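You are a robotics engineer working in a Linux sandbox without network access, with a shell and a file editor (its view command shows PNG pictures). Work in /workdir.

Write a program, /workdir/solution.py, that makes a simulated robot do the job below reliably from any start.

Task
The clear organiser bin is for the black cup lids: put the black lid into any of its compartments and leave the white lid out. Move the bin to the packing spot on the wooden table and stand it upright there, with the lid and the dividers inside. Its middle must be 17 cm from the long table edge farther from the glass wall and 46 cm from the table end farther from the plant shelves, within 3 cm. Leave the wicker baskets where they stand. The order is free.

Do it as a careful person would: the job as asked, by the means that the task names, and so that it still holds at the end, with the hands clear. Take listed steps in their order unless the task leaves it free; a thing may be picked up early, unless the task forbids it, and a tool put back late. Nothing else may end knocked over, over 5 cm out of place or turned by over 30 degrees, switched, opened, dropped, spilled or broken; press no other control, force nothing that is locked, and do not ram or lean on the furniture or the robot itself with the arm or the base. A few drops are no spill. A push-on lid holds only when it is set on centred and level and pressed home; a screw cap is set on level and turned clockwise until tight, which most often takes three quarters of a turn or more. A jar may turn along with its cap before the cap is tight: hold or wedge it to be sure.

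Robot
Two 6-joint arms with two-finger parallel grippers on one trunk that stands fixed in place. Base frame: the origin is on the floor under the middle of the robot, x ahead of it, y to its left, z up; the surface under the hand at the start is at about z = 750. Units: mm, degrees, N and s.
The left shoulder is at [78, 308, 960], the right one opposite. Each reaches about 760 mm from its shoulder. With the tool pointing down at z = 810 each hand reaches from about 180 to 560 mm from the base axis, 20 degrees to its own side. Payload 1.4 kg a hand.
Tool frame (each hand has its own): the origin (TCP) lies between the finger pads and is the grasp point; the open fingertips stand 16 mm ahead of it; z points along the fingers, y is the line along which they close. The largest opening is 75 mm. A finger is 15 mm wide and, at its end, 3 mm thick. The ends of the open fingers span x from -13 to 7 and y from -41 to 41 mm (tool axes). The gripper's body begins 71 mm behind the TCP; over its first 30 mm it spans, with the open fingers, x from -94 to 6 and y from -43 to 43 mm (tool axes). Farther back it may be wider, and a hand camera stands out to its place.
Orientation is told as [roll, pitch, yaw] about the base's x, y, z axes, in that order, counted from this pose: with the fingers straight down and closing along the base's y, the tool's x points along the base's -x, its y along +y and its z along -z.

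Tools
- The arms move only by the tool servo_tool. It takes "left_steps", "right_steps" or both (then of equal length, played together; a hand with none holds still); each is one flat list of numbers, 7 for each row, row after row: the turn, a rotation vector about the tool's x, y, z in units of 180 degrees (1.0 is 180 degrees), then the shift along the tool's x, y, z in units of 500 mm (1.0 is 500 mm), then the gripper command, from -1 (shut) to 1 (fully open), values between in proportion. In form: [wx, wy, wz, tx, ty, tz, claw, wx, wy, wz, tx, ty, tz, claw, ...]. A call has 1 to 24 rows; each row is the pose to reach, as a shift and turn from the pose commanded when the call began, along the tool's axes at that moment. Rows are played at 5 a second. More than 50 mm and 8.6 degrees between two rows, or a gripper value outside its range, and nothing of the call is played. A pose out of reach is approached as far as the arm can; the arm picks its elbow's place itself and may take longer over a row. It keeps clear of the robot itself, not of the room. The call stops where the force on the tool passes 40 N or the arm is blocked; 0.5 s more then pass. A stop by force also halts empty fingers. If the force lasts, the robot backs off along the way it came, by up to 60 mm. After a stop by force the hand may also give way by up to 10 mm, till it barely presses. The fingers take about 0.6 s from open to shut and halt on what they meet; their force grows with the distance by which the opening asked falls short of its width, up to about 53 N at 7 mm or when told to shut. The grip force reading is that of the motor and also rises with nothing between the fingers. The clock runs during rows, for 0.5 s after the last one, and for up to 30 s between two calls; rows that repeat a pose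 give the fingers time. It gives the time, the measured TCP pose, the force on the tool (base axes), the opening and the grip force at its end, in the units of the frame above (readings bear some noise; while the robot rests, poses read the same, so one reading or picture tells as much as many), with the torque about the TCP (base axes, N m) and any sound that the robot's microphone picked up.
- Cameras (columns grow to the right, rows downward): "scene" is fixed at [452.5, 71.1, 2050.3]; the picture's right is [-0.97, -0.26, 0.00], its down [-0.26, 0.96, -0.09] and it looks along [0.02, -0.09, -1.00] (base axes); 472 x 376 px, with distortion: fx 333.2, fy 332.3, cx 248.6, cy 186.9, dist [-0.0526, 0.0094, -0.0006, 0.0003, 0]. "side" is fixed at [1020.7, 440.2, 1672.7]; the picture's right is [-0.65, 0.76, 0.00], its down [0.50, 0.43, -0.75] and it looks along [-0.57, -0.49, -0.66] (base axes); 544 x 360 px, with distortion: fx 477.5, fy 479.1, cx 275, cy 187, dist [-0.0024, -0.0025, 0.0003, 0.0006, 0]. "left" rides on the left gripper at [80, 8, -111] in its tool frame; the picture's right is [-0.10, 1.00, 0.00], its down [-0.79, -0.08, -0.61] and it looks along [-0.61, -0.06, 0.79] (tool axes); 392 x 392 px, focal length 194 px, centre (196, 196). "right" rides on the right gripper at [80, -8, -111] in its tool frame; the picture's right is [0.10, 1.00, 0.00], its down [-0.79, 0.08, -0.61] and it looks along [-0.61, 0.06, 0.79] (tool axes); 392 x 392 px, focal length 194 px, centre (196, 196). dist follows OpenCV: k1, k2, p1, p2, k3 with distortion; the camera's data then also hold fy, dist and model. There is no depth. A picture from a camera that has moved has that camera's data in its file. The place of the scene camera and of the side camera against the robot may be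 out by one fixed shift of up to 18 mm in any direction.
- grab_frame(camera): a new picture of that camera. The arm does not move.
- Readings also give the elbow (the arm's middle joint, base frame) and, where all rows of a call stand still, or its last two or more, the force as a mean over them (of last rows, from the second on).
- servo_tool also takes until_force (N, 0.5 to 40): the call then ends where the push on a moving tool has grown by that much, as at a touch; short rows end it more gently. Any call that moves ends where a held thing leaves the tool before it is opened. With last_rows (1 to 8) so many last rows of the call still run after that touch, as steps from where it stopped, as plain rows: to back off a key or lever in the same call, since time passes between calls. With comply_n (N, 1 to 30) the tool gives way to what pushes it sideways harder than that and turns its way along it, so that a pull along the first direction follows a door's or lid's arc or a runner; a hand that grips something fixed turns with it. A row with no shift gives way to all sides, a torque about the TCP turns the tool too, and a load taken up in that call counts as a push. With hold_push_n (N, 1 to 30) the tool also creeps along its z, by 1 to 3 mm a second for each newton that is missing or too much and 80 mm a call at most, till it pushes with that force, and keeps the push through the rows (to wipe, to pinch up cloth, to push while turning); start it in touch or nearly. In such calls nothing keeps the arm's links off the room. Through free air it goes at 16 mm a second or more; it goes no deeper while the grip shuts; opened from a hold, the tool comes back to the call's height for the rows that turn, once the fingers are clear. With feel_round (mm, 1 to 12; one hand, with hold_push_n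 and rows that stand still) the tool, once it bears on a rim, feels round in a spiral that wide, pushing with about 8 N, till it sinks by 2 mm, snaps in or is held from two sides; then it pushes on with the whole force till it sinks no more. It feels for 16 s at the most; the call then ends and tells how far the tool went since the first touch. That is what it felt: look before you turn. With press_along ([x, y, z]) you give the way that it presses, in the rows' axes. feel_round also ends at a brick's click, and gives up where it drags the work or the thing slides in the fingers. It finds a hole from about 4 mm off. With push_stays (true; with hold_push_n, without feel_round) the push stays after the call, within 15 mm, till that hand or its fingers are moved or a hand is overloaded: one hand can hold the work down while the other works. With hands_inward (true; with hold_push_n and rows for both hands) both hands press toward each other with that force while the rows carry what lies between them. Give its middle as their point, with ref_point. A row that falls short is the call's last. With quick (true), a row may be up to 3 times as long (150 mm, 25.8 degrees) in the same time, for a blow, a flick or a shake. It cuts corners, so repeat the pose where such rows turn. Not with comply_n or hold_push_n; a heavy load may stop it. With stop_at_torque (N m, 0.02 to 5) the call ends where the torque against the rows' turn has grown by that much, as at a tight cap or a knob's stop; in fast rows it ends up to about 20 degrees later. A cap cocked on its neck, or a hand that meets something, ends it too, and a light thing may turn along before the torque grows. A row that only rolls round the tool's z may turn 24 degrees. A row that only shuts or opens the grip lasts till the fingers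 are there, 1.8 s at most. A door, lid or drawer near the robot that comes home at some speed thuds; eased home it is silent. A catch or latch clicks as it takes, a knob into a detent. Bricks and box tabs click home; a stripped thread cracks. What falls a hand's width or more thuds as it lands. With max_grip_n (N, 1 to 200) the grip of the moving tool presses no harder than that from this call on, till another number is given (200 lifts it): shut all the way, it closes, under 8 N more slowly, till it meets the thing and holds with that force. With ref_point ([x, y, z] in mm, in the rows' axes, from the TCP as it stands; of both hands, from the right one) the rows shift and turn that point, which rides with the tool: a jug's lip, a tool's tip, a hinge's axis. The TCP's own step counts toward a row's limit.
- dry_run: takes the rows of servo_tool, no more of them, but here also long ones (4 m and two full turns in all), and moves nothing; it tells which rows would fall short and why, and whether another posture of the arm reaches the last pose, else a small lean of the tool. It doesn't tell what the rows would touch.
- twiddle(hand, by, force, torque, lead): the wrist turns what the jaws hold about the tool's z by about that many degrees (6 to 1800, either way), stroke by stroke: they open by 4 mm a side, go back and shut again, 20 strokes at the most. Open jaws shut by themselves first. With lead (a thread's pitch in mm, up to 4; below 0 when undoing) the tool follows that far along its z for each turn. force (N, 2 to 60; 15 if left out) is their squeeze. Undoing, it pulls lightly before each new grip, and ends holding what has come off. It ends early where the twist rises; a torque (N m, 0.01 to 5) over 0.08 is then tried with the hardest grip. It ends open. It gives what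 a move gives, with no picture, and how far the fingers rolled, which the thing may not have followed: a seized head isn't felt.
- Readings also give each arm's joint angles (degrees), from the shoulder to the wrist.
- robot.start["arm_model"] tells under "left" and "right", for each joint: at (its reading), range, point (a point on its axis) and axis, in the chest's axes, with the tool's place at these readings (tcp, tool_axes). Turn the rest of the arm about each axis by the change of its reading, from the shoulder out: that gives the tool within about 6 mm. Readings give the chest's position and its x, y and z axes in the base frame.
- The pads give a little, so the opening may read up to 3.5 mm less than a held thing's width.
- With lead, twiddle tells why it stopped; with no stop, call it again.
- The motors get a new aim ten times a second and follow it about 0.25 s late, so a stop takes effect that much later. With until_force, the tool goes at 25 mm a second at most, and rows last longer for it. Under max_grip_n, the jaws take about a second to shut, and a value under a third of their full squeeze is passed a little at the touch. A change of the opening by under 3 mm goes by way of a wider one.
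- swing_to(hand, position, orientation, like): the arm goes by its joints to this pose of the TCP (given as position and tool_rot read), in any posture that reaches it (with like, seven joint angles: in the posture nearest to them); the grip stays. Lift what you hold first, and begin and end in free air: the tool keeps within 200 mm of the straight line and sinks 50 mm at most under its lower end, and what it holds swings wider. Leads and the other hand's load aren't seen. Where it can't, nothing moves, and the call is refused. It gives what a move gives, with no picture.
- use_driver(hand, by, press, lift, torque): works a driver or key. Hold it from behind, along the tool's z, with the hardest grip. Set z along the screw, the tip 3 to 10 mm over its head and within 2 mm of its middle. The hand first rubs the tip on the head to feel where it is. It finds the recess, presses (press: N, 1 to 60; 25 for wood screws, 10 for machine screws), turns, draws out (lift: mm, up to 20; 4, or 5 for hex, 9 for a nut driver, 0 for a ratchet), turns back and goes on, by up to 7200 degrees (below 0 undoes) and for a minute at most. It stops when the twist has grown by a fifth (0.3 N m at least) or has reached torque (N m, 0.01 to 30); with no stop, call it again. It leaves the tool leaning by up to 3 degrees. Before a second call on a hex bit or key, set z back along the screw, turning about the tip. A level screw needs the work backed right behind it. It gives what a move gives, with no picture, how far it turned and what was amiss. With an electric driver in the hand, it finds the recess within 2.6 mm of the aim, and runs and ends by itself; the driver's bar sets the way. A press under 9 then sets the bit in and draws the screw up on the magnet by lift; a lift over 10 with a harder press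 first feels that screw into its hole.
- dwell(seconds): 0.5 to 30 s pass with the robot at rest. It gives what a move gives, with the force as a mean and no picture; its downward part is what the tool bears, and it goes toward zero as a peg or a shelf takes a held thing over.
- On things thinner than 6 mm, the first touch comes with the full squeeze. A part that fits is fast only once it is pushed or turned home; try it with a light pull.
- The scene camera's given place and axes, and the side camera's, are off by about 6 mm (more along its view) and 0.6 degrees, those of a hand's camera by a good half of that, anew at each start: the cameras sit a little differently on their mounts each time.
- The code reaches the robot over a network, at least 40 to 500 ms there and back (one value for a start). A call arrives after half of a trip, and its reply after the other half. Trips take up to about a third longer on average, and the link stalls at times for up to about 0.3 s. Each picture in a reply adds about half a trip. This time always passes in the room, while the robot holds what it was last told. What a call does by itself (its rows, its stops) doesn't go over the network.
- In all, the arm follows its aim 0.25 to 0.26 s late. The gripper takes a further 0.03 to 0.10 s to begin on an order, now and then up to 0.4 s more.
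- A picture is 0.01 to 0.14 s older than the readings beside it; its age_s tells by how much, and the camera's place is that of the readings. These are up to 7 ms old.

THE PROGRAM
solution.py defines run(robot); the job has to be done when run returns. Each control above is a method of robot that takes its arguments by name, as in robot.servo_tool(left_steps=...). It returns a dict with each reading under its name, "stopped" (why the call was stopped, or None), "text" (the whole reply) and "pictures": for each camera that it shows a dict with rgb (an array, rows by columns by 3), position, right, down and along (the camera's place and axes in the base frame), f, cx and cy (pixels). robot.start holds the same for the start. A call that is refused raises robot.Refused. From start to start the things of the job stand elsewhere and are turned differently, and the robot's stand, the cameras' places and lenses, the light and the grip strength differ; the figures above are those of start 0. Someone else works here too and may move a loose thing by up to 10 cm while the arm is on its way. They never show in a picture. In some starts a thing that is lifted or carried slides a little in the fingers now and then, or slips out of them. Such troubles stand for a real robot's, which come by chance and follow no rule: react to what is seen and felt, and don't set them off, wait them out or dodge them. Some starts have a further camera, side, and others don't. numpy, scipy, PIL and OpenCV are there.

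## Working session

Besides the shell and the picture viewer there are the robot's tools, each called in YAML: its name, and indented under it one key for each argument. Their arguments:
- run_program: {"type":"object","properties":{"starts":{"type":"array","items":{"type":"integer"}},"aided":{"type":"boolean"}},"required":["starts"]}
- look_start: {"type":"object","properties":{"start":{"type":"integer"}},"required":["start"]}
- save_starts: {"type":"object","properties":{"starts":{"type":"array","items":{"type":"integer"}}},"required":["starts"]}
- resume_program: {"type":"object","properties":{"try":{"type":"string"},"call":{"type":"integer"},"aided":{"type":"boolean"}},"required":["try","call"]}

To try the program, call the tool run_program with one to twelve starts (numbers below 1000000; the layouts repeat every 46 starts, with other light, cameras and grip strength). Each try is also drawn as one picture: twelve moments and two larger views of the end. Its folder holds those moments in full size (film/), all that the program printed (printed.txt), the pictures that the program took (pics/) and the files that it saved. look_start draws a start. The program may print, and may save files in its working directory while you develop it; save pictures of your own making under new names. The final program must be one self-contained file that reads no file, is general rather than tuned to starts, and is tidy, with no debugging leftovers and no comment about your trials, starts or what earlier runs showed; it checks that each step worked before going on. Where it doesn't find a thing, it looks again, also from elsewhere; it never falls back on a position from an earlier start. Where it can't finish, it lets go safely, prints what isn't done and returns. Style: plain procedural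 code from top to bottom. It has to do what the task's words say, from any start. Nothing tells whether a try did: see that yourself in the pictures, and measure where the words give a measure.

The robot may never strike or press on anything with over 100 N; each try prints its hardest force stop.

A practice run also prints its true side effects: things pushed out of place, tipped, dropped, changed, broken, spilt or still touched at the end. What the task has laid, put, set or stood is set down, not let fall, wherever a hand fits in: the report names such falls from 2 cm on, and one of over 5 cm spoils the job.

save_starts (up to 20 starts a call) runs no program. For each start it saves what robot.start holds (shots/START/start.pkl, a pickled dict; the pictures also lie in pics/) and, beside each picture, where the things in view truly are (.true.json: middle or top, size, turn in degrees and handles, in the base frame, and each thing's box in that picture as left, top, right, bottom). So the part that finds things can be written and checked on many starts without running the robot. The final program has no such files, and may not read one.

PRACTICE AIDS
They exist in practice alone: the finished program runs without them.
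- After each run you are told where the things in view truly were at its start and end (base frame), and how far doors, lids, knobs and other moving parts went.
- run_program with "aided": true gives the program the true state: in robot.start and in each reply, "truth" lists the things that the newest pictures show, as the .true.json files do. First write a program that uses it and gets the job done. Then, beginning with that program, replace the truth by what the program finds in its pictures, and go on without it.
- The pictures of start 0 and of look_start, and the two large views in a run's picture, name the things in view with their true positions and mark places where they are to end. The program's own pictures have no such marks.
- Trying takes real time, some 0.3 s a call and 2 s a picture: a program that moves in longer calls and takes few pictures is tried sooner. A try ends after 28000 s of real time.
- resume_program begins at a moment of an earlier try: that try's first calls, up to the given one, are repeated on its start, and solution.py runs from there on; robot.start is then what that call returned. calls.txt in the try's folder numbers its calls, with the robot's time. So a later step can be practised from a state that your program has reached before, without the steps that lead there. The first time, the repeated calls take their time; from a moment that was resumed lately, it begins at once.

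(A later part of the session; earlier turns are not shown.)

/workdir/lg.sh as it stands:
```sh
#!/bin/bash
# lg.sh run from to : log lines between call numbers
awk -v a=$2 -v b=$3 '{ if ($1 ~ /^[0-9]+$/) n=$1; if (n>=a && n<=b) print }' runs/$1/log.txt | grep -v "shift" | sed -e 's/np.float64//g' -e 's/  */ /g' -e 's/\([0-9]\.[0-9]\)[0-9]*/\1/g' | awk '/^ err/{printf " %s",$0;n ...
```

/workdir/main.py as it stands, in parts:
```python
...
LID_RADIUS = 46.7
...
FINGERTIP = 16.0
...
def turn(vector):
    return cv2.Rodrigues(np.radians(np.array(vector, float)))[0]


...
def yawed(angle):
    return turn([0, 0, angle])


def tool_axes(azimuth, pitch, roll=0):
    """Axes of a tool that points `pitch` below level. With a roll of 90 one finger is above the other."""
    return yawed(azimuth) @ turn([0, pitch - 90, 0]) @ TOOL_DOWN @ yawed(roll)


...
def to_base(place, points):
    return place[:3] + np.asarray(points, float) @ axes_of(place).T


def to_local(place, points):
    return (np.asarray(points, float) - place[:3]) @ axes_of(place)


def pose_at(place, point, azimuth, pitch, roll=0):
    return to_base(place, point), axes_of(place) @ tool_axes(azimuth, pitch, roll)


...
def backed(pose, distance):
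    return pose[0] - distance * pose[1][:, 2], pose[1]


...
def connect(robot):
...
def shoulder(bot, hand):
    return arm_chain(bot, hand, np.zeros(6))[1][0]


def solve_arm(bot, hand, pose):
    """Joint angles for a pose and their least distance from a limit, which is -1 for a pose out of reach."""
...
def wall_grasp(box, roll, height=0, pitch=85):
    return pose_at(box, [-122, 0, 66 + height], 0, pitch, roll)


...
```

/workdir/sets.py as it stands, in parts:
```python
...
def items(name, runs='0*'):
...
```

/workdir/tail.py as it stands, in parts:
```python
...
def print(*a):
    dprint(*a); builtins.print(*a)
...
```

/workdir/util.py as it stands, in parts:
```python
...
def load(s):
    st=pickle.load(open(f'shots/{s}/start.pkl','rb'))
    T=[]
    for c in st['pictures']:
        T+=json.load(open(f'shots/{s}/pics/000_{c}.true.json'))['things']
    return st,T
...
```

```bash
cd /workdir && ./lg.sh 046_start400 55 90; echo ======; ./lg.sh 047_start415 0 26
```

```text
 55 110s swing left 7 p [211.8, 437.6, 953.3] F [-0.4, 2.3, 1.5] open 75.0 0.0 q [ 1 -25 146 44 142 -20]   err [ 0.2 -0.1 1.3] [-0.7 -0.2 -0.1]
 56 fit_lid [241.2 486.8 856.7 0.7 1.5 47.2]
 57 114s move left 3 p [217.1, 433.7, 901.0] F [-2.8, 2.5, 0.8] open 75.0 0.1 q [ 3 -15 154 28 144 -17]   err [ 1.1 -0.1 -0.6] [-0.4 0.1 -0.3]
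 58 fit_lid [241.5 483.2 858.5 1.1 0.9 47.2]
 59 116s move left 4 p [220.5, 455.9, 886.4] F [-0.7, -1.9, 2.7] open 75.0 0.0 q [ -4 -13 159 12 143 -28]   err [-1.1 -0.8 0.1] [0.2 0.2 0. ]
 60 fit_lid [240.6 484.5 856.2 1.5 0.5 47.2]
 61 119s move left 5 p [222.3, 469.4, 876.0] F [-0.2, -1.5, 2.1] open 75.0 0.0 q [ -8 -10 161 1 142 -34]   err [-0.9 -0.6 -0.4] [0.2 0.3 0.1]
 62 122s pinch_lid left 10 p [224.1, 474.7, 910.6] F [1.0, -1.4, -3.6] open 28.3 0.1 q [ -9 -18 157 12 141 -37] 
 63 124s set_fingers left 4 p [225.6, 475.5, 913.6] F [-0.8, -1.1, 0.1] open 18.3 26.7 q [ -9 -18 156 12 141 -37] 
 65 129s deepen_grip left 10 p [233.3, 507.7, 933.5] F [-1.9, -2.5, 2.5] open 18.1 26.6 q [-29 -14 135 36 115 -46] 
 66 130s set_fingers left 4 p [234.4, 505.7, 927.5] F [1.8, -0.6, 0.6] open 24.0 0.0 q [-29 -13 135 36 114 -46] 
 67 132s move left 4 p [232.3, 509.0, 918.3] F [1.0, -0.2, 2.1] open 24.0 0.1 q [-30 -12 137 33 113 -47]   err [-1. 0.2 0.5] [ 0. -0. -0.]
 68 134s set_fingers left 4 p [235.0, 514.5, 922.2] F [-1.1, 0.3, 1.6] open 17.2 26.1 q [-30 -12 137 32 115 -48] 
 69 137s deepen_grip left 10 p [231.0, 493.5, 907.7] F [1.2, 1.5, 1.1] open 16.6 26.5 q [-14 -15 159 0 140 -44] 
 70 139s move left 4 p [230.1, 492.2, 938.8] F [0.9, 2.0, -3.2] open 16.6 26.8 q [-14 -22 154 12 140 -44]   err [-0.9 -1.3 1.1] [-0. -0.1 -0.2]
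 71 choose_compartment (128, -20)
 73 142s move left 4 p [229.2, 490.3, 1020.0] F [-1.7, 1.4, -3.0] open 16.5 26.4 q [-13 -29 138 35 140 -43]   err [-0.9 -1.9 0. ] [-0.2 -0.1 -0. ]
 75 145s swing left 9 p [316.3, 348.5, 1052.0] F [1.5, -1.8, 1.2] open 0.1 42.6 q [ 21 -14 116 60 141 -21] stopped in row 9 (left hand): the held thing left the tool; the commanded pose is now the measured one 
Setback: the left hand stopped: stopped in row 9 (left hand): the held thing left the tool; the commanded pose is now the measured one
 76 151s swing left 24 p [-69.0, 566.7, 1018.7] F [2.8, -4.5, -4.9] open 71.8 0.1 q [-114 1 94 70 92 -1] 
 77 152s swing left 1 p [-90.7, 559.2, 1018.2] F [2.9, -2.3, -3.1] open 74.9 0.1 q [-120 2 93 70 90 0]   err [-0.5 -0.7 -1.8] [-0. 0.2 -0.1]
 78 swing_to left [-0.3 -1.1 -0.7]
 TRUE black [315.0, 343.0, 759.0] yaw 98.0 tilt 0 [750.0, 769.0]
 79 fit_bin [407. 66.4 751.2 -0. -0. 44.8]
 79 find_lid [300. 342.6 750. 0. 0. 45.2]
 81 164s swing left 24 p [253.7, 326.3, 993.2] F [2.2, -0.8, 1.8] open 74.9 0.0 q [ 16 -18 120 70 115 -11] 
 82 165s swing left 3 p [245.0, 283.9, 991.2] F [-0.6, 3.1, -0.8] open 74.9 0.0 q [ 33 -20 124 70 119 -13]   err [ 1.4 -1.9 -0.4] [-0.8 0.1 0.2]
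 83 find_lid [319.7 356.8 750. 0. 0. 45.2]
 83 fit_lid [320.8 358. 746.4 0.6 1.4 45.2]
Setback: the lid lies on the table, where no finger gets under it
 84 173s swing left 24 p [-13.2, 574.8, 1015.0] F [1.1, -4.4, -5.1] open 74.9 0.1 q [-102 0 96 70 94 -2] 
 85 175s swing left 3 p [-88.9, 558.6, 1020.1] F [3.7, -5.1, -4.2] open 74.9 0.0 q [-120 2 93 70 90 0]   err [ 1.3 -1.3 0.1] [-0.1 0.5 -0.4]
 86 swing_to left [ 0.7 -1.1 -0.2]
 87 fit_bin [407. 66.5 750.9 -0. -0. 44.8]
 87 find_lid [300. 342.6 750. 0. 0. 45.2]
 89 186s swing left 24 p [253.3, 326.8, 993.0] F [0.9, 1.1, 0.4] open 74.9 0.1 q [ 16 -18 120 70 115 -11] 
 90 188s swing left 3 p [243.8, 284.7, 990.8] F [3.3, -0.3, 1.1] open 74.9 0.0 q [ 34 -21 124 70 119 -13]   err [ 0.2 -1.1 -0.8] [-0.6 -0.1 0. ]

======

 TRUE black [283.0, 523.0, 863.0] yaw -45.0 tilt 0 [853.0, 872.0]
 TRUE clear organiser bin [598.0, 76.0, 838.0] yaw -45.0 tilt 0 [750.0, 926.0]
 TRUE large basket lid [283.0, 636.0, 849.0] yaw -45.0 tilt 0 [845.0, 853.0]
 TRUE large lidded basket [283.0, 636.0, 797.0] yaw -45.0 tilt 0 [750.0, 845.0]
 2 2s move left 5 p [224.3, 609.6, 998.0] F [-3.0, -3.4, -3.4] open 75.1 0.0 q [-56 23 73 84 90 -56]   err [ 0.5 -1.8 -2. ] [-0.2 0.2 -0.1]
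 4 5s move right 5 p [396.2, -301.4, 1001.5] F [-7.2, 0.0, -3.8] open 75.0 0.0 q [ 0 25 69 86 90 0]   err [-1.2 -0.6 1.5] [-0. -0. -0.1]
 5 find_near_edge ((44.8), (227.1))
 6 10s swing left 18 p [-88.0, 560.9, 1018.5] F [-3.5, 4.9, 3.7] open 75.1 0.1 q [-120 3 92 70 90 0]   err [ 1.3 0.8 -1.5] [-0.4 -0.1 -0.3]
 7 swing_to left [ 0.4 0.2 -1.4]
 8 14s swing right 6 p [320.5, -449.4, 1020.3] F [5.0, -2.6, 3.8] open 75.0 0.0 q [-30 3 92 71 90 0]   err [1. 1.3 0.3] [-0.1 0.4 0.2]
 9 swing_to right [ 0.7 0.3 -0.1]
 10 fit_bin [588.3 86.3 747.4 -0. 0. 44.9]
 10 find_near_edge ((44.8), (227.6))
 10 find_right_end -694.6
 10 survey [ 651.2 -332.1 750. 0. 0. 44.8]
 11 fit_bin [588.5 86.4 749.7 -0. 0. 44.9]
 11 clear_of_robot [447.5 113.9 750. 0. 0. 44.8]
 11 clear_of_robot [447.5 113.9 750. 0. 0. 44.8]
 13 30s swing right 23 p [500.3, 0.5, 986.4] F [-2.6, -1.7, -0.6] open 44.1 0.1 q [ 38 36 61 58 87 -96]   err [-1.8 0.2 0.7] [ 0.2 -0. -0.3]
 14 fit_bin [600.2 84.1 757.2 -0.8 -0.6 48. ]
Setback: a pose is out of reach of the right hand
 15 44s swing right 23 p [322.2, -449.9, 1018.8] F [6.1, -1.7, 3.6] open 74.8 0.0 q [-30 3 92 70 90 0]   err [ 2.7 0.8 -1.2] [-0. -0.2 0.6]
 16 swing_to right [ 1.7 -0.1 -1.2]
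 17 fit_bin [588.4 86.4 749.8 -0. 0. 44.9]
 17 clear_of_robot [447.5 113.9 750. 0. 0. 44.8]
 17 clear_of_robot [447.5 113.9 750. 0. 0. 44.8]
 19 57s swing right 23 p [500.9, -2.7, 988.7] F [-3.2, -2.3, -1.0] open 43.9 0.0 q [ 38 36 61 59 87 -96]   err [-1.1 -3. 2.9] [ 0.1 -0. -0.4]
 20 fit_bin [600.6 83.3 756.7 -0.7 -0.7 47.9]
Setback: a pose is out of reach of the right hand
 21 71s swing right 23 p [323.6, -451.3, 1019.3] F [1.6, -0.8, 0.3] open 73.8 0.1 q [-30 3 92 70 90 0]   err [ 4.1 -0.6 -0.7] [-0. -0.1 0.4]
 22 swing_to right [ 3.9 -0.4 -0.3]
 23 fit_bin [588.4 86.4 749.8 -0. 0. 44.9]
 23 clear_of_robot [447.5 113.9 750. 0. 0. 44.8]
 23 clear_of_robot [447.5 113.9 750. 0. 0. 44.8]
 25 82s swing right 23 p [500.2, 0.5, 987.7] F [-8.9, -7.7, -4.8] open 43.6 0.0 q [ 38 36 60 59 87 -96]   err [-1.8 0.2 1.9] [-0.1 0.2 -0.4]
 26 fit_bin [599.7 84.7 756.6 -0.6 -0.6 48. ]
Setback: a pose is out of reach of the right hand
```

View /workdir/runs/046_start400/film.png

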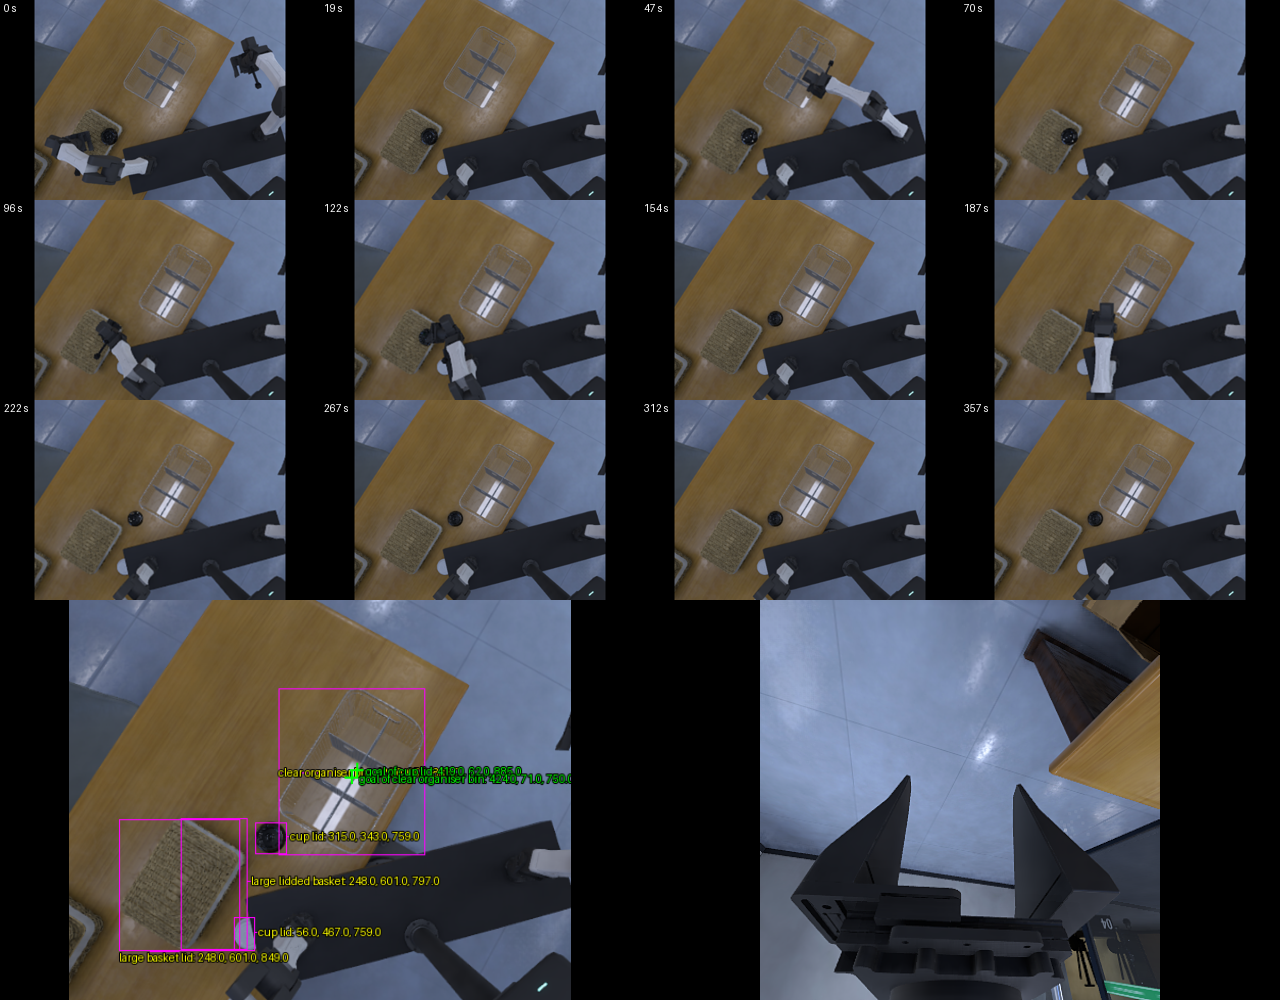

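View /workdir/runs/047_start415/film.png

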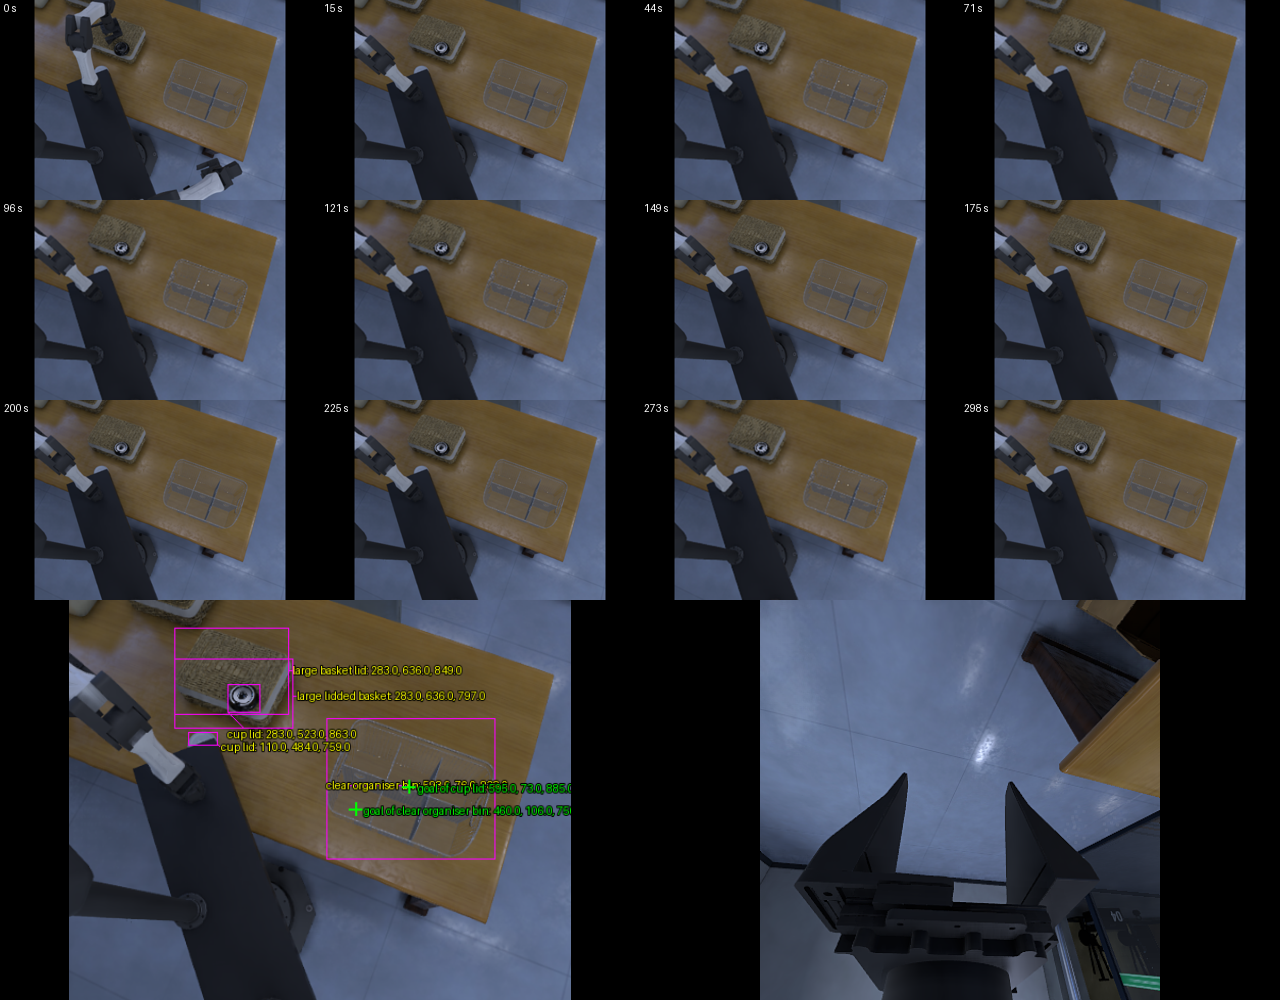

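```bash
cd /workdir && for f in e1 e2 e3 e4 e5 x1 x2 x3 x4 x5 x6 x7; do echo "=== $f"; head -c 900 $f.py; echo; done | cut -c1-200; ls runs | head -40
```

```text
=== e1

def run(robot):
    bot = connect(Spy(robot))
    for h in SIDES: rise(bot, h)
    park(bot, 'right')
    L = np.array([430., 70, 930]); ax = tool_axes(-45, 15, -32)
    swing(bot, 'left', (L + [0, 0, 60], ax), 18)
    move(bot, 'left', (L, ax))
    mid = L + ax @ [-35, 0, -35]
    m = bot.mount['right']
    for view_az, view_pitch, dist in ((45, 50, 230), (45, 62, 240), (65, 55, 240), (45, 50, 200)):
        R = tool_axes(view_az, view_pitch, 0)
        d = R @ (m['along'] - 0.35 * m['down']); d /= np.linalg.norm(d)
        p = mid - dist * d - R @ m['position']
        dprint(p, solve_arm(bot, 'right', (p, R)))
        if reachable(bot, 'right', [(p, R)]):
            swing(bot, 'right', (p + [-10, -10, 10], R)); move(bot, 'right', (p, R)); look(bot, 'right')
    look(bot, 'left')

=== e2
def black(r):
    return [t for t in truth('cup lid', r) if abs(t['centre'][1] - 331) > 3 or t['centre'][2] > 765][0]
def look(x0):
    r = grab('left'); o = fit_lid(r['pictures']['left'], x0)
    try: t = black(r); print('   lid', np.round(o[0], 1), o[1:3], 'true', t['centre'], t['tilt'])
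    except IndexError: print('   lid', np.round(o[0], 1), o[1:3])
    return o[0]
def exact(h, p, R, **kw):
    move(h, p, R, say=False, **kw); move(h, p, R, **kw)
def run(robot):
    init(robot)
    move('left', [384, 457, 960], tool(0, 80))
    L = np.array([524, 266, 850, 0, 0.])
    for pitch, hh, off, push, F in [(60, 9.5, 24, 6, 10), (60, 2, 34, 8, 10), (80, 9.5, 24, 6, 10), (40, 6, 30, 8, 10)]:
        print('TRIAL', pitch, hh, off, push, F)
        R = tool(0, pitch)
        low = R @ [6, 0, 16]; far = R @ [-4, 0, 16]
        def at(L, off, hh): return np.array([L[0] - off - far[0], L[1], L[2] 
=== e3
def run(robot):
    init(robot); rng = np.random.default_rng(1); log = []
    for h, sgn in (('left', 1), ('right', -1)):
        m = robot.start['arm_model'][h]
        C = list(pose(h)); qc = np.array(m['at'])[J]
        def goq(q, hold=0):
            nonlocal qc
            n = int(max(1, np.ceil(np.abs(q - qc).max() / 4))); flat = []
            for k in list(range(1, n + 1)) + [n] * hold:
                p, R = fk(m, qc + (q - qc) * k / n)[:2]
                flat += [*(Rot.from_matrix(C[1].T @ R).as_rotvec() / np.pi), *(C[1].T @ (p - C[0]) / 500), 1]
            r = robot.servo_tool(**{h + '_steps': [float(x) for x in flat]}); C[:] = p, R; qc = q.copy()
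            log.append((h, q.copy(), np.array(r[h + '_joint angles'])[J], p, R, r))
            if r['stopped']: print(r['stopped'])
        for p, R in [([330, sgn * 330, 960], tool(0, 60)), ([420, sgn * 280, 1000], tool(0, 25, 90
=== e4
def black():
    ts = [t for t in truth('cup lid') if np.linalg.norm(np.array(t['centre']) - S.white) > 3]
    return ts[0] if ts else None
def look(x0):
    p = grab('left'); x, g, s = fit_lid(p, x0, hand_mask(p, *pose('left'), S.r['left_opening']))
    t = black(); print('   lid', x.round(1), g.sum(), s.sum(), 'true', t and (t['centre'], t['tilt']))
    return x
def run(robot):
    init(robot); S.last = robot.start; h = 'left'
    lids = [np.array(t['centre']) for t in truth('cup lid')]
    S.white = min(lids, key=lambda c: c[2]); c = max(lids, key=lambda c: c[2])
    B = np.array(truth('clear organiser bin')[0]['centre'])
    x, g, s = fit_fingers(robot.start['pictures'][h], *pose(h), 1); S.shift[h] = x; print(x, g.mean())
    pitch, pp = {550: (25, 60), 538: (35, 75), 555: (48, 68)}[int(B[0])]
    print('PITCH', pitch, pp)
    p, R = pose('right'); move('right', [300, -400, 1000], to
=== e5
def binpose():
    t = truth('clear organiser bin')[0]; return np.array(t['centre']), t['yaw'] + 90, t['tilt']
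def run(robot):
    init(robot); S.last = robot.start
    B, az, _ = binpose(); A = Rz(az); ex, ey = A[:, 0], A[:, 1]
    c = max([np.array(t['centre']) for t in truth('cup lid')], key=lambda c: c[2])
    o = c * [1, 1, 0] - 340 * ex - 880 * ey
    for h in ('left', 'right'):
        p, R = pose(h); move(h, [p[0], p[1], 1000], tool(0, 80))
    for h, s in (('left', 1), ('right', -1)):
        a = az + 75 * s
        travel(h, Rz(a) @ [300, 0, 1020] + [60, 300 * s, 0], tool(a, 75))
    grab('scene'); grab('side'); grab('left'); grab('right')
    h = 'right'
    by = (B - o) @ ey
    for x, y, z, pitch, g in ((60, by * .6, 1120, 65, -1), (60, by * .6, 1120, 65, 1), (100, by * .6, 1200, 55, 1)):
        travel(h, o + A @ [x, y, z], tool(az, pitch), g)
        grab(h)
    G = o + 17
=== x1

def ring_pose(lid, pitch, opening, inner, height):
    """far finger's tip at (inner, height)"""
    axes = tool_axes(0, pitch, 90)
    p = np.radians(pitch); upwards = np.array([np.sin(p), 0, np.cos(p)])
    return pose_at(lid, np.array([inner, 0, height]) - FINGERTIP * axes[:, 2] - opening / 2 * upwards - 1.5 * axes[:, 0], 0, pitch, 90)
def run(robot):
    bot = connect(Spy(robot)); calibrate_on_fingers(bot, robot.start['pictures']['left'])
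    rise(bot, 'left'); t = D.truth['black']
    table = np.array([180, -610, 750, 0, 0, 0.])
    lid = np.r_[t['centre'][:2], 853, 0, 0, 0]
    lid, _ = inspect_lid(bot, table, lid)
    for pitch, op, inner, push, F in [(75, 42, -14, 11, 10), (62, 36, -20, 12, 10), (82, 42, -14, 9, 25), (70, 70, 15, 11, 8)]:
        dprint('TRIAL', pitch, op, inner, push, F)
        try:
            swing(bot, 'left', ring_pose(lid, pitch, op, inner, 70), op)
     
=== x2

def press_pose(lid, pitch, height, shift=(0, 0)):
    axes = tool_axes(0, pitch, 90)
    return pose_at(lid, np.array([*shift, height]) - FINGERTIP * axes[:, 2] - 1.5 * axes[:, 0], 0, pitch, 90)
def run(robot):
    bot = connect(Spy(robot)); calibrate_on_fingers(bot, robot.start['pictures']['left'])
    rise(bot, 'left'); t = D.truth['black']
    table = np.array([180, -610, 750, 0, 0, 0.])
    lid = np.r_[t['centre'][:2], 853, 0, 0, 0]
    lid, _ = inspect_lid(bot, table, lid)
    def trial(name, lid, pitch, push, way):
        dprint('TRIAL', name, pitch, push, way)
        move(bot, 'left', press_pose(lid, pitch, 30), 10); look(bot, 'left'); dprint('   at', D.truth[name]['centre'])
        move(bot, 'left', press_pose(lid, pitch, 18.5 - push), 5); look(bot, 'left'); dprint('   at', D.truth[name]['centre'])
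        move(bot, 'left', press_pose(lid, pitch, 18.5 - push, way), 8); look(b
=== x3

def pinch_pose(lid, grip, below=5.0, tipped=0.0, opening=FULL_OPENING, deeper=0.0):
    pitch = max(grip.pitch, tipped + 2)
    axes, heading, up = tool_axes(grip.azimuth, pitch, 90), yawed(grip.azimuth)[:, 0], np.array([0, 0, 1.0])
    depth, angle = LID_RADIUS - grip.inset * heading[0], np.radians(tipped)
    rim = np.array([-grip.inset, 0, 0]) - depth * heading + 2 * LID_RADIUS * ((1 - np.cos(angle)) * heading + np.sin(angle) * up)
    length = depth / np.cos(np.radians(grip.pitch)) + deeper
    return pose_at(lid, rim - below * up + axes @ [-1, opening / 2, length - FINGERTIP], grip.azimuth, pitch, 90)

def pinch_lid(bot, lid, behind_edge):
    grip = choose_grip(bot, lid, behind_edge)
    swing(bot, 'left', pinch_approach(lid, grip)[0], FULL_OPENING)
    lid = follow_lid(bot, lid, (12, 12, 12, 2.5))
    for stage, stride in ((1, 20), (2, 8), (3, 4)):
        move(bot, 'left', pinch
=== x4

def run(robot):
    bot = connect(Spy(robot)); calibrate_on_fingers(bot, robot.start['pictures']['left'])
    rise(bot, 'left'); t = D.truth['black']; yaw = t['yaw'] + 90
    table = np.r_[np.array(t['centre']) * [1, 1, 0] + [0, 0, 750] - yawed(yaw) @ [340, 880, 0], 0, 0, yaw]
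    ok = False
    for k in range(4):
        t = D.truth['black']
        try:
            pick_up_lid(bot, table, np.r_[t['centre'][:2], 853, 0, 0, yaw]); ok = True; break
        except Setback as s: dprint('setback', s); set_fingers(bot, 'left', 75); rise(bot, 'left')
    if not ok: return
    lid = bot.lid_source
    for az, pitch in [(0, 0), (15, 0), (30, 0), (0, 10), (15, 10), (30, 10), (45, 0), (45, 10), (15, 20), (30, 20), (45, 20)]:
        base = pose_at(lid, [30, 40, 70], az, pitch, 90)
        if reachable(bot, 'left', [base] + [(base[0] + yawed(yaw) @ [0, d, 0], base[1]) for d in (-60, 60)], 1): brea
=== x5

def run(robot):
    bot = connect(Spy(robot)); calibrate_on_fingers(bot, robot.start['pictures']['left'])
    rise(bot, 'left'); t = D.truth['black']; yaw = t['yaw'] + 90
    table = np.r_[np.array(t['centre']) * [1, 1, 0] + [0, 0, 750] - yawed(yaw) @ [340, 880, 0], 0, 0, yaw]
    ok = False
    for k in range(4):
        t = D.truth['black']
        try:
            pick_up_lid(bot, table, np.r_[t['centre'][:2], 853, 0, 0, yaw]); ok = True; break
        except Setback as s: dprint('setback', s); rise(bot, 'left')
    if not ok: return
    lid = bot.lid_source; look(bot, 'left')
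    for az in (0, 15, 30, 45):
        base = pose_at(lid, [30, 40, 110], az, CARRY, 90)
        if reachable(bot, 'left', [base] + [(base[0] + yawed(yaw) @ [0, d, 0], base[1]) for d in (-60, 60)], 1): break
    last = bot.reading['left_opening']; seq = [last]
    try:
        for k in range(18):
            mo
=== x6

def run(robot):
    bot = resumed(robot, 14); bot.opening['left'] = 0
    look(bot, 'left')
    ups = swivelled(raised(tool_pose(bot, 'left'), 3), far_edge(bot, FIRST_DEPTH), 40, 8)
    try:
        for k in range(8):
            play(bot, 'left', [led(bot, 'left', ups[k])]); look(bot, 'left')
    except Setback as s: look(bot, 'left')

=== x7

_fl = find_lid
def find_lid(picture, table, heights, least):
    return None if 'dist' in picture else _fl(picture, table, heights, least)

002_start1
004_start0
005_start0
006_start2
006_start6
007_start13
007_start24
007_start7
008_start12
008_start3
008_start34
008_start9
009_start12
009_start29
009_start3
009_start9
010_start12
010_start29
010_start3
010_start9
011_start3
012_start3
013_start12
014_start0
014_start1
014_start12
014_start29
014_start3
014_start9
015_start29
016_start0
016_start1
016_start12
016_start29
016_start3
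016_start32
016_start6
016_start9
017_start12
018_start6
```

```bash
cd /workdir && python - <<'E'
import pickle,json
st=pickle.load(open('shots/1/start.pkl','rb'))
print(st['arm_model']['right']['range'])
T=json.load(open('shots/1/pics/000_scene.true.json'))['things']
for t in T:
    if 'cup lid' in t['name']: print(t)
E
cat resume.py x8.py dbg.py | cut -c1-200
```

```text
[[-148.0, 173.0], [-88.0, 118.0], [0.0, 0.0], [2.0, 175.0], [-88.0, 88.0], [2.0, 178.0], [-118.0, 118.0]]
{'name': 'cup lid', 'centre': [283.0, 523.0, 863.0], 'size': [94.0, 93.0, 19.0], 'yaw': -45.0, 'tilt': 0, 'foot_top_z': [853.0, 872.0], 'box': [146, 84, 178, 113]}
{'name': 'cup lid', 'centre': [110.0, 484.0, 759.0], 'size': [94.0, 93.0, 19.0], 'yaw': -45.0, 'tilt': 0, 'foot_top_z': [750.0, 769.0], 'box': [115, 136, 137, 150]}

def resumed(robot, start, table=None):
    spy = Spy(robot); st = pickle.load(open('/workdir/shots/%d/start.pkl' % start, 'rb')); spy.start = st
    bot = connect(spy); calibrate_on_fingers(bot, st['pictures']['left'])
    bot.reading = robot.dwell(seconds=0.5)
    for h in SIDES: bot.aim[h] = tool_pose(bot, h); bot.opening[h] = FULL_OPENING if bot.reading[h + '_opening'] > 70 else bot.reading[h + '_opening']
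    return bot
def resync(bot, hand, pose):
    like = np.insert(solve_arm(bot, hand, pose)[0], 2, 0)
    bot.reading = bot.robot.swing_to(hand=hand, position=pose[0].tolist(), orientation=Rotation.from_matrix(pose[1] @ TOOL_DOWN).as_euler('xyz', degrees=True).tolist(), like=like.tolist())
    bot.aim[hand] = pose; D.n += 1
    p = tool_pose(bot, hand); dprint('resync err', p[0] - pose[0], turn_vector(p[1] @ pose[1].T), bot.reading['text'][:300])

def run(robot):
    bot = resumed(robot, 48); bot.opening['left'] = FULL_OPENING
    bot.table_yaw = 0.0
    bot.lid_source = np.array([569.1, 207.6, 866.1, -0.9, -0.8, 1.9])
    table = np.array(TABLE)
    for h in SIDES:
        azimuth = bot.table_yaw + 75 * SIDES[h]
        resync(bot, h, (np.r_[shoulder(bot, h)[:2], 1020] + yawed(azimuth) @ [300, 0, 0], tool_axes(azimuth, 75)))
    for count in range(4):
        attempt(next_step, bot, table, 12)
        if bot.undone is None: print('Done'); return
TABLE = [224.2, -662.7, 750, 0, 0, -0.1]

_sf = set_fingers
def set_fingers(bot, hand, *a, **k):
    r = _sf(bot, hand, *a, **k)
    if hand == 'left': look(bot, hand)
    return r
_ll = lay_lid_down
def lay_lid_down(bot, stand):
    look(bot, 'left'); _ll(bot, stand); look(bot, 'left')
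```

```bash
cd /workdir && cat > t90.py <<'E'
import pickle, numpy as np
from types import SimpleNamespace
exec(open('main.py').read())
np.set_printoptions(precision=1,suppress=True,linewidth=200)
st=pickle.load(open('shots/1/start.pkl','rb'))
bot=connect(SimpleNamespace(start=st))
seen=np.array([600.2,84.1,757.2,-0.8,-0.6,48.]); box=np.array([588.5,86.4,749.7,0,0,44.9]); spot=np.array([447.5,113.9,750,0,0,44.8])
for roll in (90,-90):
    print(roll,[ (solve_arm(bot,'right',wall_grasp(p,roll,h))) for p in (box,spot) for h in (0,70)])
    print('  seen',[solve_arm(bot,'right',wall_grasp(seen,roll,h)) for h in (0,70)])
    print('  view',[solve_arm(bot,'right',wall_grasp(box,roll,170,p)) for p in (75,65,55)])
E
python t90.py
```

```text
90 [(array([29.2, 73.2, 26.4, 75.7, 88.7, 74.4]), np.float64(6.36562623146445)), (array([29.2, 81.3, 20. , 88. , 88.6, 74.4]), -1), (array([41.7, 41.3, 86.6, 47.2, 89.7, 86.9]), np.float64(31.113369890909084)), (array([41.7, 36.4, 78.1, 60.5, 89.7, 86.9]), np.float64(27.513228971394682))]
  seen [(array([28.1, 87.3, 20. , 88. , 89.3, 70.2]), -1), (array([28.3, 85.5, 20. , 88. , 89.3, 70.3]), -1)]
  view [(array([28.3, 70.6, 20. , 88. , 85.8, 74. ]), -1), (array([27.4, 43. , 49.2, 63.9, 82.7, 74. ]), np.float64(24.101629987570078)), (array([26.4, 32. , 71.8, 42.6, 79.5, 74.7]), np.float64(43.296356308263455))]
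-90 [(array([ 38.7,  63.4,  45.6,  66. ,  89.5, -96.2]), np.float64(21.825828769747275)), (array([ 38.7,  66.6,  23.4,  85.1,  89.5, -96.2]), np.float64(2.932467768041292)), (array([ 53.3,  42.1,  85.1,  47.9,  90.7, -81.5]), np.float64(36.50297755167672)), (array([ 53.3,  37.4,  76.5,  61.2,  90.7, -81.5]), np.float64(26.838483729739522))]
  seen [(array([  37.3,   66.3,   38.4,   70.5,   90.1, -100.7]), np.float64(17.256590898293496)), (array([  37.4,   77.6,   20. ,   88. ,   90.1, -100.7]), -1)]
  view [(array([ 38.3,  56.7,  20.5,  87.9,  88.3, -96.3]), np.float64(0.09337962151732881)), (array([ 37.9,  36.4,  60.2,  58.5,  87.1, -96.3]), np.float64(21.696673868737847)), (array([ 37.5,  26.8,  79.9,  38.5,  85.8, -96. ]), np.float64(21.9666675880068))]
```

```bash
cd /workdir && python - <<'E'
import re,glob,numpy as np
for r in sorted(glob.glob('runs/04[0-7]_*/log.txt'))+glob.glob('runs/036_start48/log.txt'):
    L=open(r).read().split('\n')
    idx=[i for i,l in enumerate(L) if 'pinch_lid left 10' in l]
    if not idx: continue
    i=idx[0] if '036' in r else idx[-1]; o=[]
    for l in L[i+1:]:
        m=re.search(r'^ *\d+ \d+s (\w+) left .* open (\S+) (\S+)',l)
        if m:
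            if float(m[2])>29: break
            o.append(m[2])
    g=re.findall(r'choose_grip namespace\(azimuth=(\d+), pitch=(\d+)',open(r).read())[-1]
    v=np.array(o[5:],float)
    if np.ptp(v)>0.7 or v[0]>16.4: print(r[5:-8],g,' '.join(o))
    else: print(r[5:-8][-3:],g[0],g[1],v[0],end=' | ')
E
```

```text
200 0 20 15.7 | 201 0 20 16.0 | 202 0 20 15.1 | 040_start203 ('0', '20') 18.3 17.9 24.2 23.8 16.4 16.2 14.1 14.0 14.0 14.0 14.0 14.0 14.0
204 0 20 14.5 | 040_start205 ('0', '20') 17.5 17.4 23.8 23.8 15.8 15.7 15.7 15.7 15.0 15.0 14.9 15.0 14.9
206 0 20 16.0 | 207 0 20 15.6 | 040_start208 ('0', '20') 18.0 17.9 24.4 24.4 16.2 15.6 13.8 13.9 13.9 13.9 13.9 13.9 13.9
209 0 20 16.1 | 040_start210 ('0', '20') 18.0 17.9 23.7 23.7 16.7 16.3 16.3 16.2 15.3 15.2 14.0 14.0 14.0
040_start211 ('0', '20') 17.8 17.6 23.7 23.7 16.5 16.5 16.5 16.5 15.7 15.7 15.7 15.7 15.7
041_start212 ('0', '20') 17.7 17.5 24.1 24.1 15.7 15.6 15.6 14.7 14.2 14.2 14.2 14.2 14.2
041_start213 ('45', '35') 18.5 18.0 24.1 24.1 15.5 14.8 14.8 16.0 14.6 14.5 14.5 14.5 14.5
214 0 20 16.2 | 215 0 20 16.0 | 216 30 35 15.3 | 217 0 20 14.1 | 218 0 20 13.6 | 041_start219 ('0', '20') 18.1 17.7 24.0 24.0 16.7 16.3 16.3 16.3 16.3 16.2 13.6 13.6 13.6
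041_start220 ('0', '20') 18.2 17.9 23.8 23.8 16.8 16.5 13.4 13.3 13.3 13.3 13.3 13.3 13.3
041_start221 ('0', '20') 17.9 17.7 23.5 23.5 15.6 15.5 16.3 15.5 15.5 15.5 15.5 15.5 15.5
041_start223 ('0', '20') 18.0 17.9 23.6 23.6 15.7 15.6 13.9 13.9 13.8 13.8 13.8 13.8 13.8
041_start236 ('0', '35') 17.8 17.5 24.2 24.2 16.5 16.3 16.3 16.3 15.0 15.0 14.2 14.8 14.7 14.0 14.0 14.0
042_start202 ('0', '20') 17.5 16.8 23.8 23.8 15.8 15.8 15.8 15.7 15.2 14.8 14.6 14.6 14.6 14.6
042_start213 ('45', '35') 18.6 18.3 24.0 24.3 16.7 16.5 14.9 14.9 14.3 14.2 14.2 14.0 14.1 14.0
214 0 20 16.2 | 236 30 25 15.1 | 043_start230 ('0', '20') 17.6 17.5 23.5 23.5 15.4 15.3 15.4 15.0 15.0 15.0 14.6 14.3 14.3 14.3
043_start232 ('0', '20') 18.0 17.5 23.7 23.7 16.2 15.9 16.8 13.6 13.6 13.6 13.6 13.6 13.6 13.6
233 0 20 15.7 | 043_start234 ('0', '20') 17.6 17.4 24.3 23.8 15.9 15.6 15.5 14.1 14.1 14.1 14.1 14.0 14.1 14.0
235 0 20 15.9 | 237 0 20 15.8 | 043_start238 ('0', '20') 17.9 17.8 23.8 23.9 15.8 15.7 15.7 14.9 14.9 14.9 14.8 14.8 14.8 14.8
239 30 35 15.0 | 240 0 20 15.5 | 043_start241 ('0', '20') 18.1 17.9 23.8 23.8 16.0 15.9 15.9 14.9 14.1 14.1 14.0 14.0 14.0 14.0
043_start242 ('0', '20') 17.7 17.6 24.5 24.5 15.9 15.8 15.7 14.9 14.9 14.9 14.8 14.8 14.8 14.8
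043_start243 ('0', '20') 17.6 17.5 23.6 23.5 16.3 15.9 15.9 15.6 14.6 14.6 14.5 14.5 14.5 14.5
328 30 25 15.5 | 046_start400 ('30', '35') 18.3 18.1 24.0 24.0 17.2 16.6 16.6 16.5 0.1
046_start401 ('0', '20') 18.2 17.5 24.3 24.3 16.2 16.1 16.1 15.1 15.1 15.1 15.1 15.0 14.3 14.2
046_start402 ('0', '20') 17.9 17.7 24.0 24.0 16.9 16.6 16.6 16.6 16.1 16.1 16.1 16.1 16.0 16.0
403 0 20 16.4 | 404 0 20 15.3 | 046_start405 ('0', '20') 18.0 17.3 24.0 24.0 15.9 15.8 15.8 14.2 13.2 13.2 13.2 13.2 13.2 13.2
407 0 20 16.0 | 408 0 20 15.4 | 410 0 20 15.4 | 411 0 20 15.8 | 412 45 35 15.0 | 413 0 20 15.7 | 414 0 20 15.4 | 047_start416 ('0', '20') 17.9 17.6 23.6 23.6 16.6 16.4 14.3 13.5 12.5 12.5 12.2 12.2 12.2 12.2
417 0 20 15.4 | 418 0 20 15.2 | 419 0 20 15.8 | 047_start420 ('30', '25') 17.5 17.4 23.2 23.2 15.5 15.4 15.4 15.4 15.4 15.4 14.8 15.0 14.2 14.2
421 0 20 15.9 | 422 0 20 15.8 | 047_start423 ('0', '35') 17.6 17.7 23.8 23.7 17.0 16.3 12.8 12.8 12.8 12.8 12.8 12.8 12.8 12.8
424 0 20 15.8 | 425 0 20 15.7 | 036_start48 ('0', '20') 17.7 17.7 23.5 23.5 16.6 16.1 16.1 0.0
```

```bash
cd /workdir && cat > t91.py <<'E'
import pickle, json, glob, numpy as np
from types import SimpleNamespace
exec(open('main.py').read())
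np.set_printoptions(precision=1,suppress=True,linewidth=200)
st=pickle.load(open('shots/1/start.pkl','rb'))
bot=connect(SimpleNamespace(start=st))
tables={}; bins={}
for f in glob.glob('shots/*/pics/000_scene.true.json'):
    T=json.load(open(f))['things']; t=[x for x in T if x['name']=='wooden table']; b=[x for x in T if x['name']=='clear organiser bin']
    if not t or not b: continue
    t=t[0]; yaw=t['yaw']+90; o=np.array(t['top'],float)-yawed(yaw)@[440,710,0]
    tables[(round(o[0]),round(o[1]),yaw)]=np.r_[o,0,0,yaw]; bins[tuple(b[0]['centre'])]=np.r_[b[0]['centre'][:2],750,0,0,yaw]
for y in (368,509),(438,438): pass
def pivot_pose(lid, lean, pitch, opening=24, ahead=0):
    rim=np.array([LID_RADIUS+ahead,0,0])+turn([0,lean,0])@[-2*LID_RADIUS,0,7]
    return pose_at(lid, rim-tool_axes(0,pitch,90)@[1,opening/2+2,FINGERTIP],0,pitch,90)
if __name__=='__main__':
  for k,table in sorted(tables.items(),key=lambda kv:kv[0][::-1]):
    out=[]
    for (x,y,yaw) in ((170,460,0),(190,380,0),(190,300,0),(230,400,20),(230,300,20)):
        box=np.r_[to_base(table,(x,y,0)),0,0,table[5]+yaw]
        lid=np.r_[to_base(box,(0,227,0)),0,0,box[5]-90]
        P=[backed(pivot_pose(lid,0,72),60)]+[pivot_pose(lid,62*s,72-44*s,24,30*s) for s in (0,.33,.66,1)]
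        out.append(round(min(solve_arm(bot,'left',p)[1] for p in P)))
    print(k,to_local(table,shoulder(bot,'left')),out)
  print()
  res=[]
  for k,box in bins.items():
    row=[]
    for pitch in (85,78,70,60):
        row.append(round(max(min(solve_arm(bot,'right',backed(wall_grasp(box,roll,0,pitch),d))[1] for d in (0,70)) for roll in (90,-90))))
    res.append((row,k,box[5]))
  for r in sorted(res)[:8]: print(r)
E
python t91.py
```

```text
(180, -710, 0.0) [-120.1 1010.1  169.1] [-1, -1, -1, 16, 23]
(230, -710, 0.0) [-170.1 1010.1  169.1] [-1, -1, -1, 10, 17]
(280, -710, 0.0) [-220.1 1010.1  169.1] [-1, -1, -1, 4, 12]
(180, -660, 0.0) [-120.1  960.1  169.1] [-1, -1, -1, 11, 20]
(230, -660, 0.0) [-170.1  960.1  169.1] [-1, -1, -1, 4, 14]
(280, -660, 0.0) [-220.1  960.1  169.1] [-1, -1, -1, -1, 9]
(180, -610, 0.0) [-120.1  910.1  169.1] [-1, -1, -1, 4, 16]
(230, -610, 0.0) [-170.1  910.1  169.1] [-1, -1, -1, -1, 10]
(280, -610, 0.0) [-220.1  910.1  169.1] [-1, -1, -1, -1, 4]
(629, -375, 45.0) [ 75.1 879.8 169.1] [-1, -1, 11, -1, 21]
(665, -339, 45.0) [ 24.2 879.8 169.1] [-1, -1, 0, -1, 22]
(559, -304, 45.0) [ 74.4 780.1 169.1] [-1, -1, -1, -1, -1]
(629, -304, 45.0) [ 24.9 829.6 169.1] [-1, -1, -1, -1, 10]
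(594, -269, 45.0) [ 24.9 780.1 169.1] [-1, -1, -1, -1, -1]

([7, 22, 41, 45], (598.0, 76.0, 838.0), np.float64(45.0))
([10, 29, 36, 36], (706.0, -271.0, 838.0), np.float64(0.0))
([13, 29, 38, 38], (541.0, 122.0, 838.0), np.float64(45.0))
([14, 30, 45, 52], (587.0, 8.0, 838.0), np.float64(45.0))
([17, 32, 47, 49], (571.0, 29.0, 838.0), np.float64(45.0))
([18, 31, 45, 61], (603.0, -89.0, 838.0), np.float64(0.0))
([19, 32, 47, 48], (659.0, -181.0, 838.0), np.float64(0.0))
([21, 34, 48, 54], (620.0, -140.0, 838.0), np.float64(0.0))
```

```bash
cd /workdir && cat > t92.py <<'E'
exec(open('t91.py').read().split("if __name__")[0])
R=[]
for x in (220,260,300):
  for y in (220,280,340):
    for yaw in (20,30,40):
      ms=[];mr=[]
      for k,table in sorted(tables.items(),key=lambda kv:kv[0][::-1]):
        if k[:2] in ((230,-710),(180,-660),(230,-660),(230,-610),(280,-660)): continue
        box=np.r_[to_base(table,(x,y,0)),0,0,table[5]+yaw]
        lid=np.r_[to_base(box,(0,227,0)),0,0,box[5]-90]
        P=[backed(pivot_pose(lid,0,72),60)]+[pivot_pose(lid,62*s,72-44*s,24,30*s) for s in (0,.5,1)]
        ms.append(round(min(solve_arm(bot,'left',p)[1] for p in P)))
        mr.append(round(max(min(solve_arm(bot,'right',backed(wall_grasp(box,roll,0,85),d))[1] for d in (0,70)) for roll in (90,-90))))
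      print(x,y,yaw,ms,mr)
E
python t92.py
```

```text
220 220 20 [28, -1, 23, 12, 39, 35, 17, 29, 17] [32, 25, 37, 33, -1, -1, 7, -1, -1]
220 220 30 [30, -1, 34, 29, 50, 45, 28, 37, 25] [29, 20, 35, 29, -1, -1, -1, -1, -1]
220 220 40 [-1, -1, 43, 37, 41, 46, 38, 45, 39] [25, 13, 33, 25, -1, -1, -1, -1, -1]
220 280 20 [25, 15, 19, 7, 26, 26, 3, 15, 3] [35, 30, 38, 35, -1, -1, 16, -1, -1]
220 280 30 [35, 30, 33, 25, 37, 35, 15, 23, 11] [33, 26, 37, 33, -1, -1, 7, -1, -1]
220 280 40 [44, 31, 42, 35, 39, 45, 31, 36, 25] [30, 21, 35, 29, -1, -1, -1, -1, -1]
220 340 20 [22, 10, 13, 1, 12, 12, -1, 1, -1] [37, 34, 34, 37, 11, -1, 21, -1, 5]
220 340 30 [34, 28, 31, 20, 23, 20, 2, 9, -1] [36, 31, 38, 35, -1, -1, 15, -1, -1]
220 340 40 [43, 36, 39, 33, 37, 34, 20, 22, 12] [34, 27, 37, 32, -1, -1, 3, -1, -1]
260 220 20 [24, -1, 18, 8, 36, 32, 17, 30, 19] [30, 20, 36, 29, -1, -1, -1, -1, -1]
260 220 30 [21, -1, 32, 25, 46, 41, 26, 37, 25] [26, 13, 34, 25, -1, -1, -1, -1, -1]
260 220 40 [-1, -1, 41, 35, 45, 50, 39, 49, 36] [21, -1, 31, 20, -1, -1, -1, -1, -1]
260 280 20 [21, 11, 14, 3, 26, 28, 3, 17, 6] [34, 26, 38, 32, -1, -1, -1, -1, -1]
260 280 30 [33, 27, 30, 21, 35, 35, 12, 22, 11] [31, 21, 36, 29, -1, -1, -1, -1, -1]
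260 280 40 [41, 19, 39, 33, 44, 46, 26, 34, 22] [28, 15, 34, 25, -1, -1, -1, -1, -1]
260 340 20 [17, 7, 8, -1, 12, 14, -1, 4, -1] [37, 31, 39, 34, -1, -1, 9, -1, 5]
260 340 30 [31, 24, 28, 16, 21, 20, -1, 8, -1] [35, 27, 38, 32, -1, -1, -1, -1, -1]
260 340 40 [40, 34, 38, 31, 35, 31, 13, 19, 8] [32, 22, 36, 28, -1, -1, -1, -1, -1]
300 220 20 [15, -1, 14, 5, 33, 29, 18, 27, 22] [27, 12, 34, 24, -1, -1, -1, -1, -1]
300 220 30 [2, -1, 30, 21, 42, 38, 25, 36, 26] [22, -1, 31, 19, -1, -1, -1, -1, -1]
300 220 40 [-1, -1, 38, 33, 49, 48, 37, 48, 36] [16, -1, 27, 11, -1, -1, -1, -1, -1]
300 280 20 [17, 0, 9, 0, 28, 26, 5, 20, 10] [32, 21, 37, 28, -1, -1, -1, -1, -1]
300 280 30 [31, 13, 27, 17, 34, 35, 11, 24, 12] [28, 14, 34, 24, -1, -1, -1, -1, -1]
300 280 40 [35, -1, 37, 31, 47, 46, 22, 33, 21] [24, 1, 31, 18, -1, -1, -1, -1, -1]
300 340 20 [12, 3, 3, -1, 14, 18, -1, 8, -1] [35, 26, 38, 30, -1, -1, 5, -1, -1]
300 340 30 [29, 20, 23, 12, 20, 21, -1, 10, -1] [32, 21, 36, 27, -1, -1, -1, -1, -1]
300 340 40 [38, 32, 35, 29, 32, 31, 9, 18, 7] [29, 14, 34, 22, -1, -1, -1, -1, -1]
```

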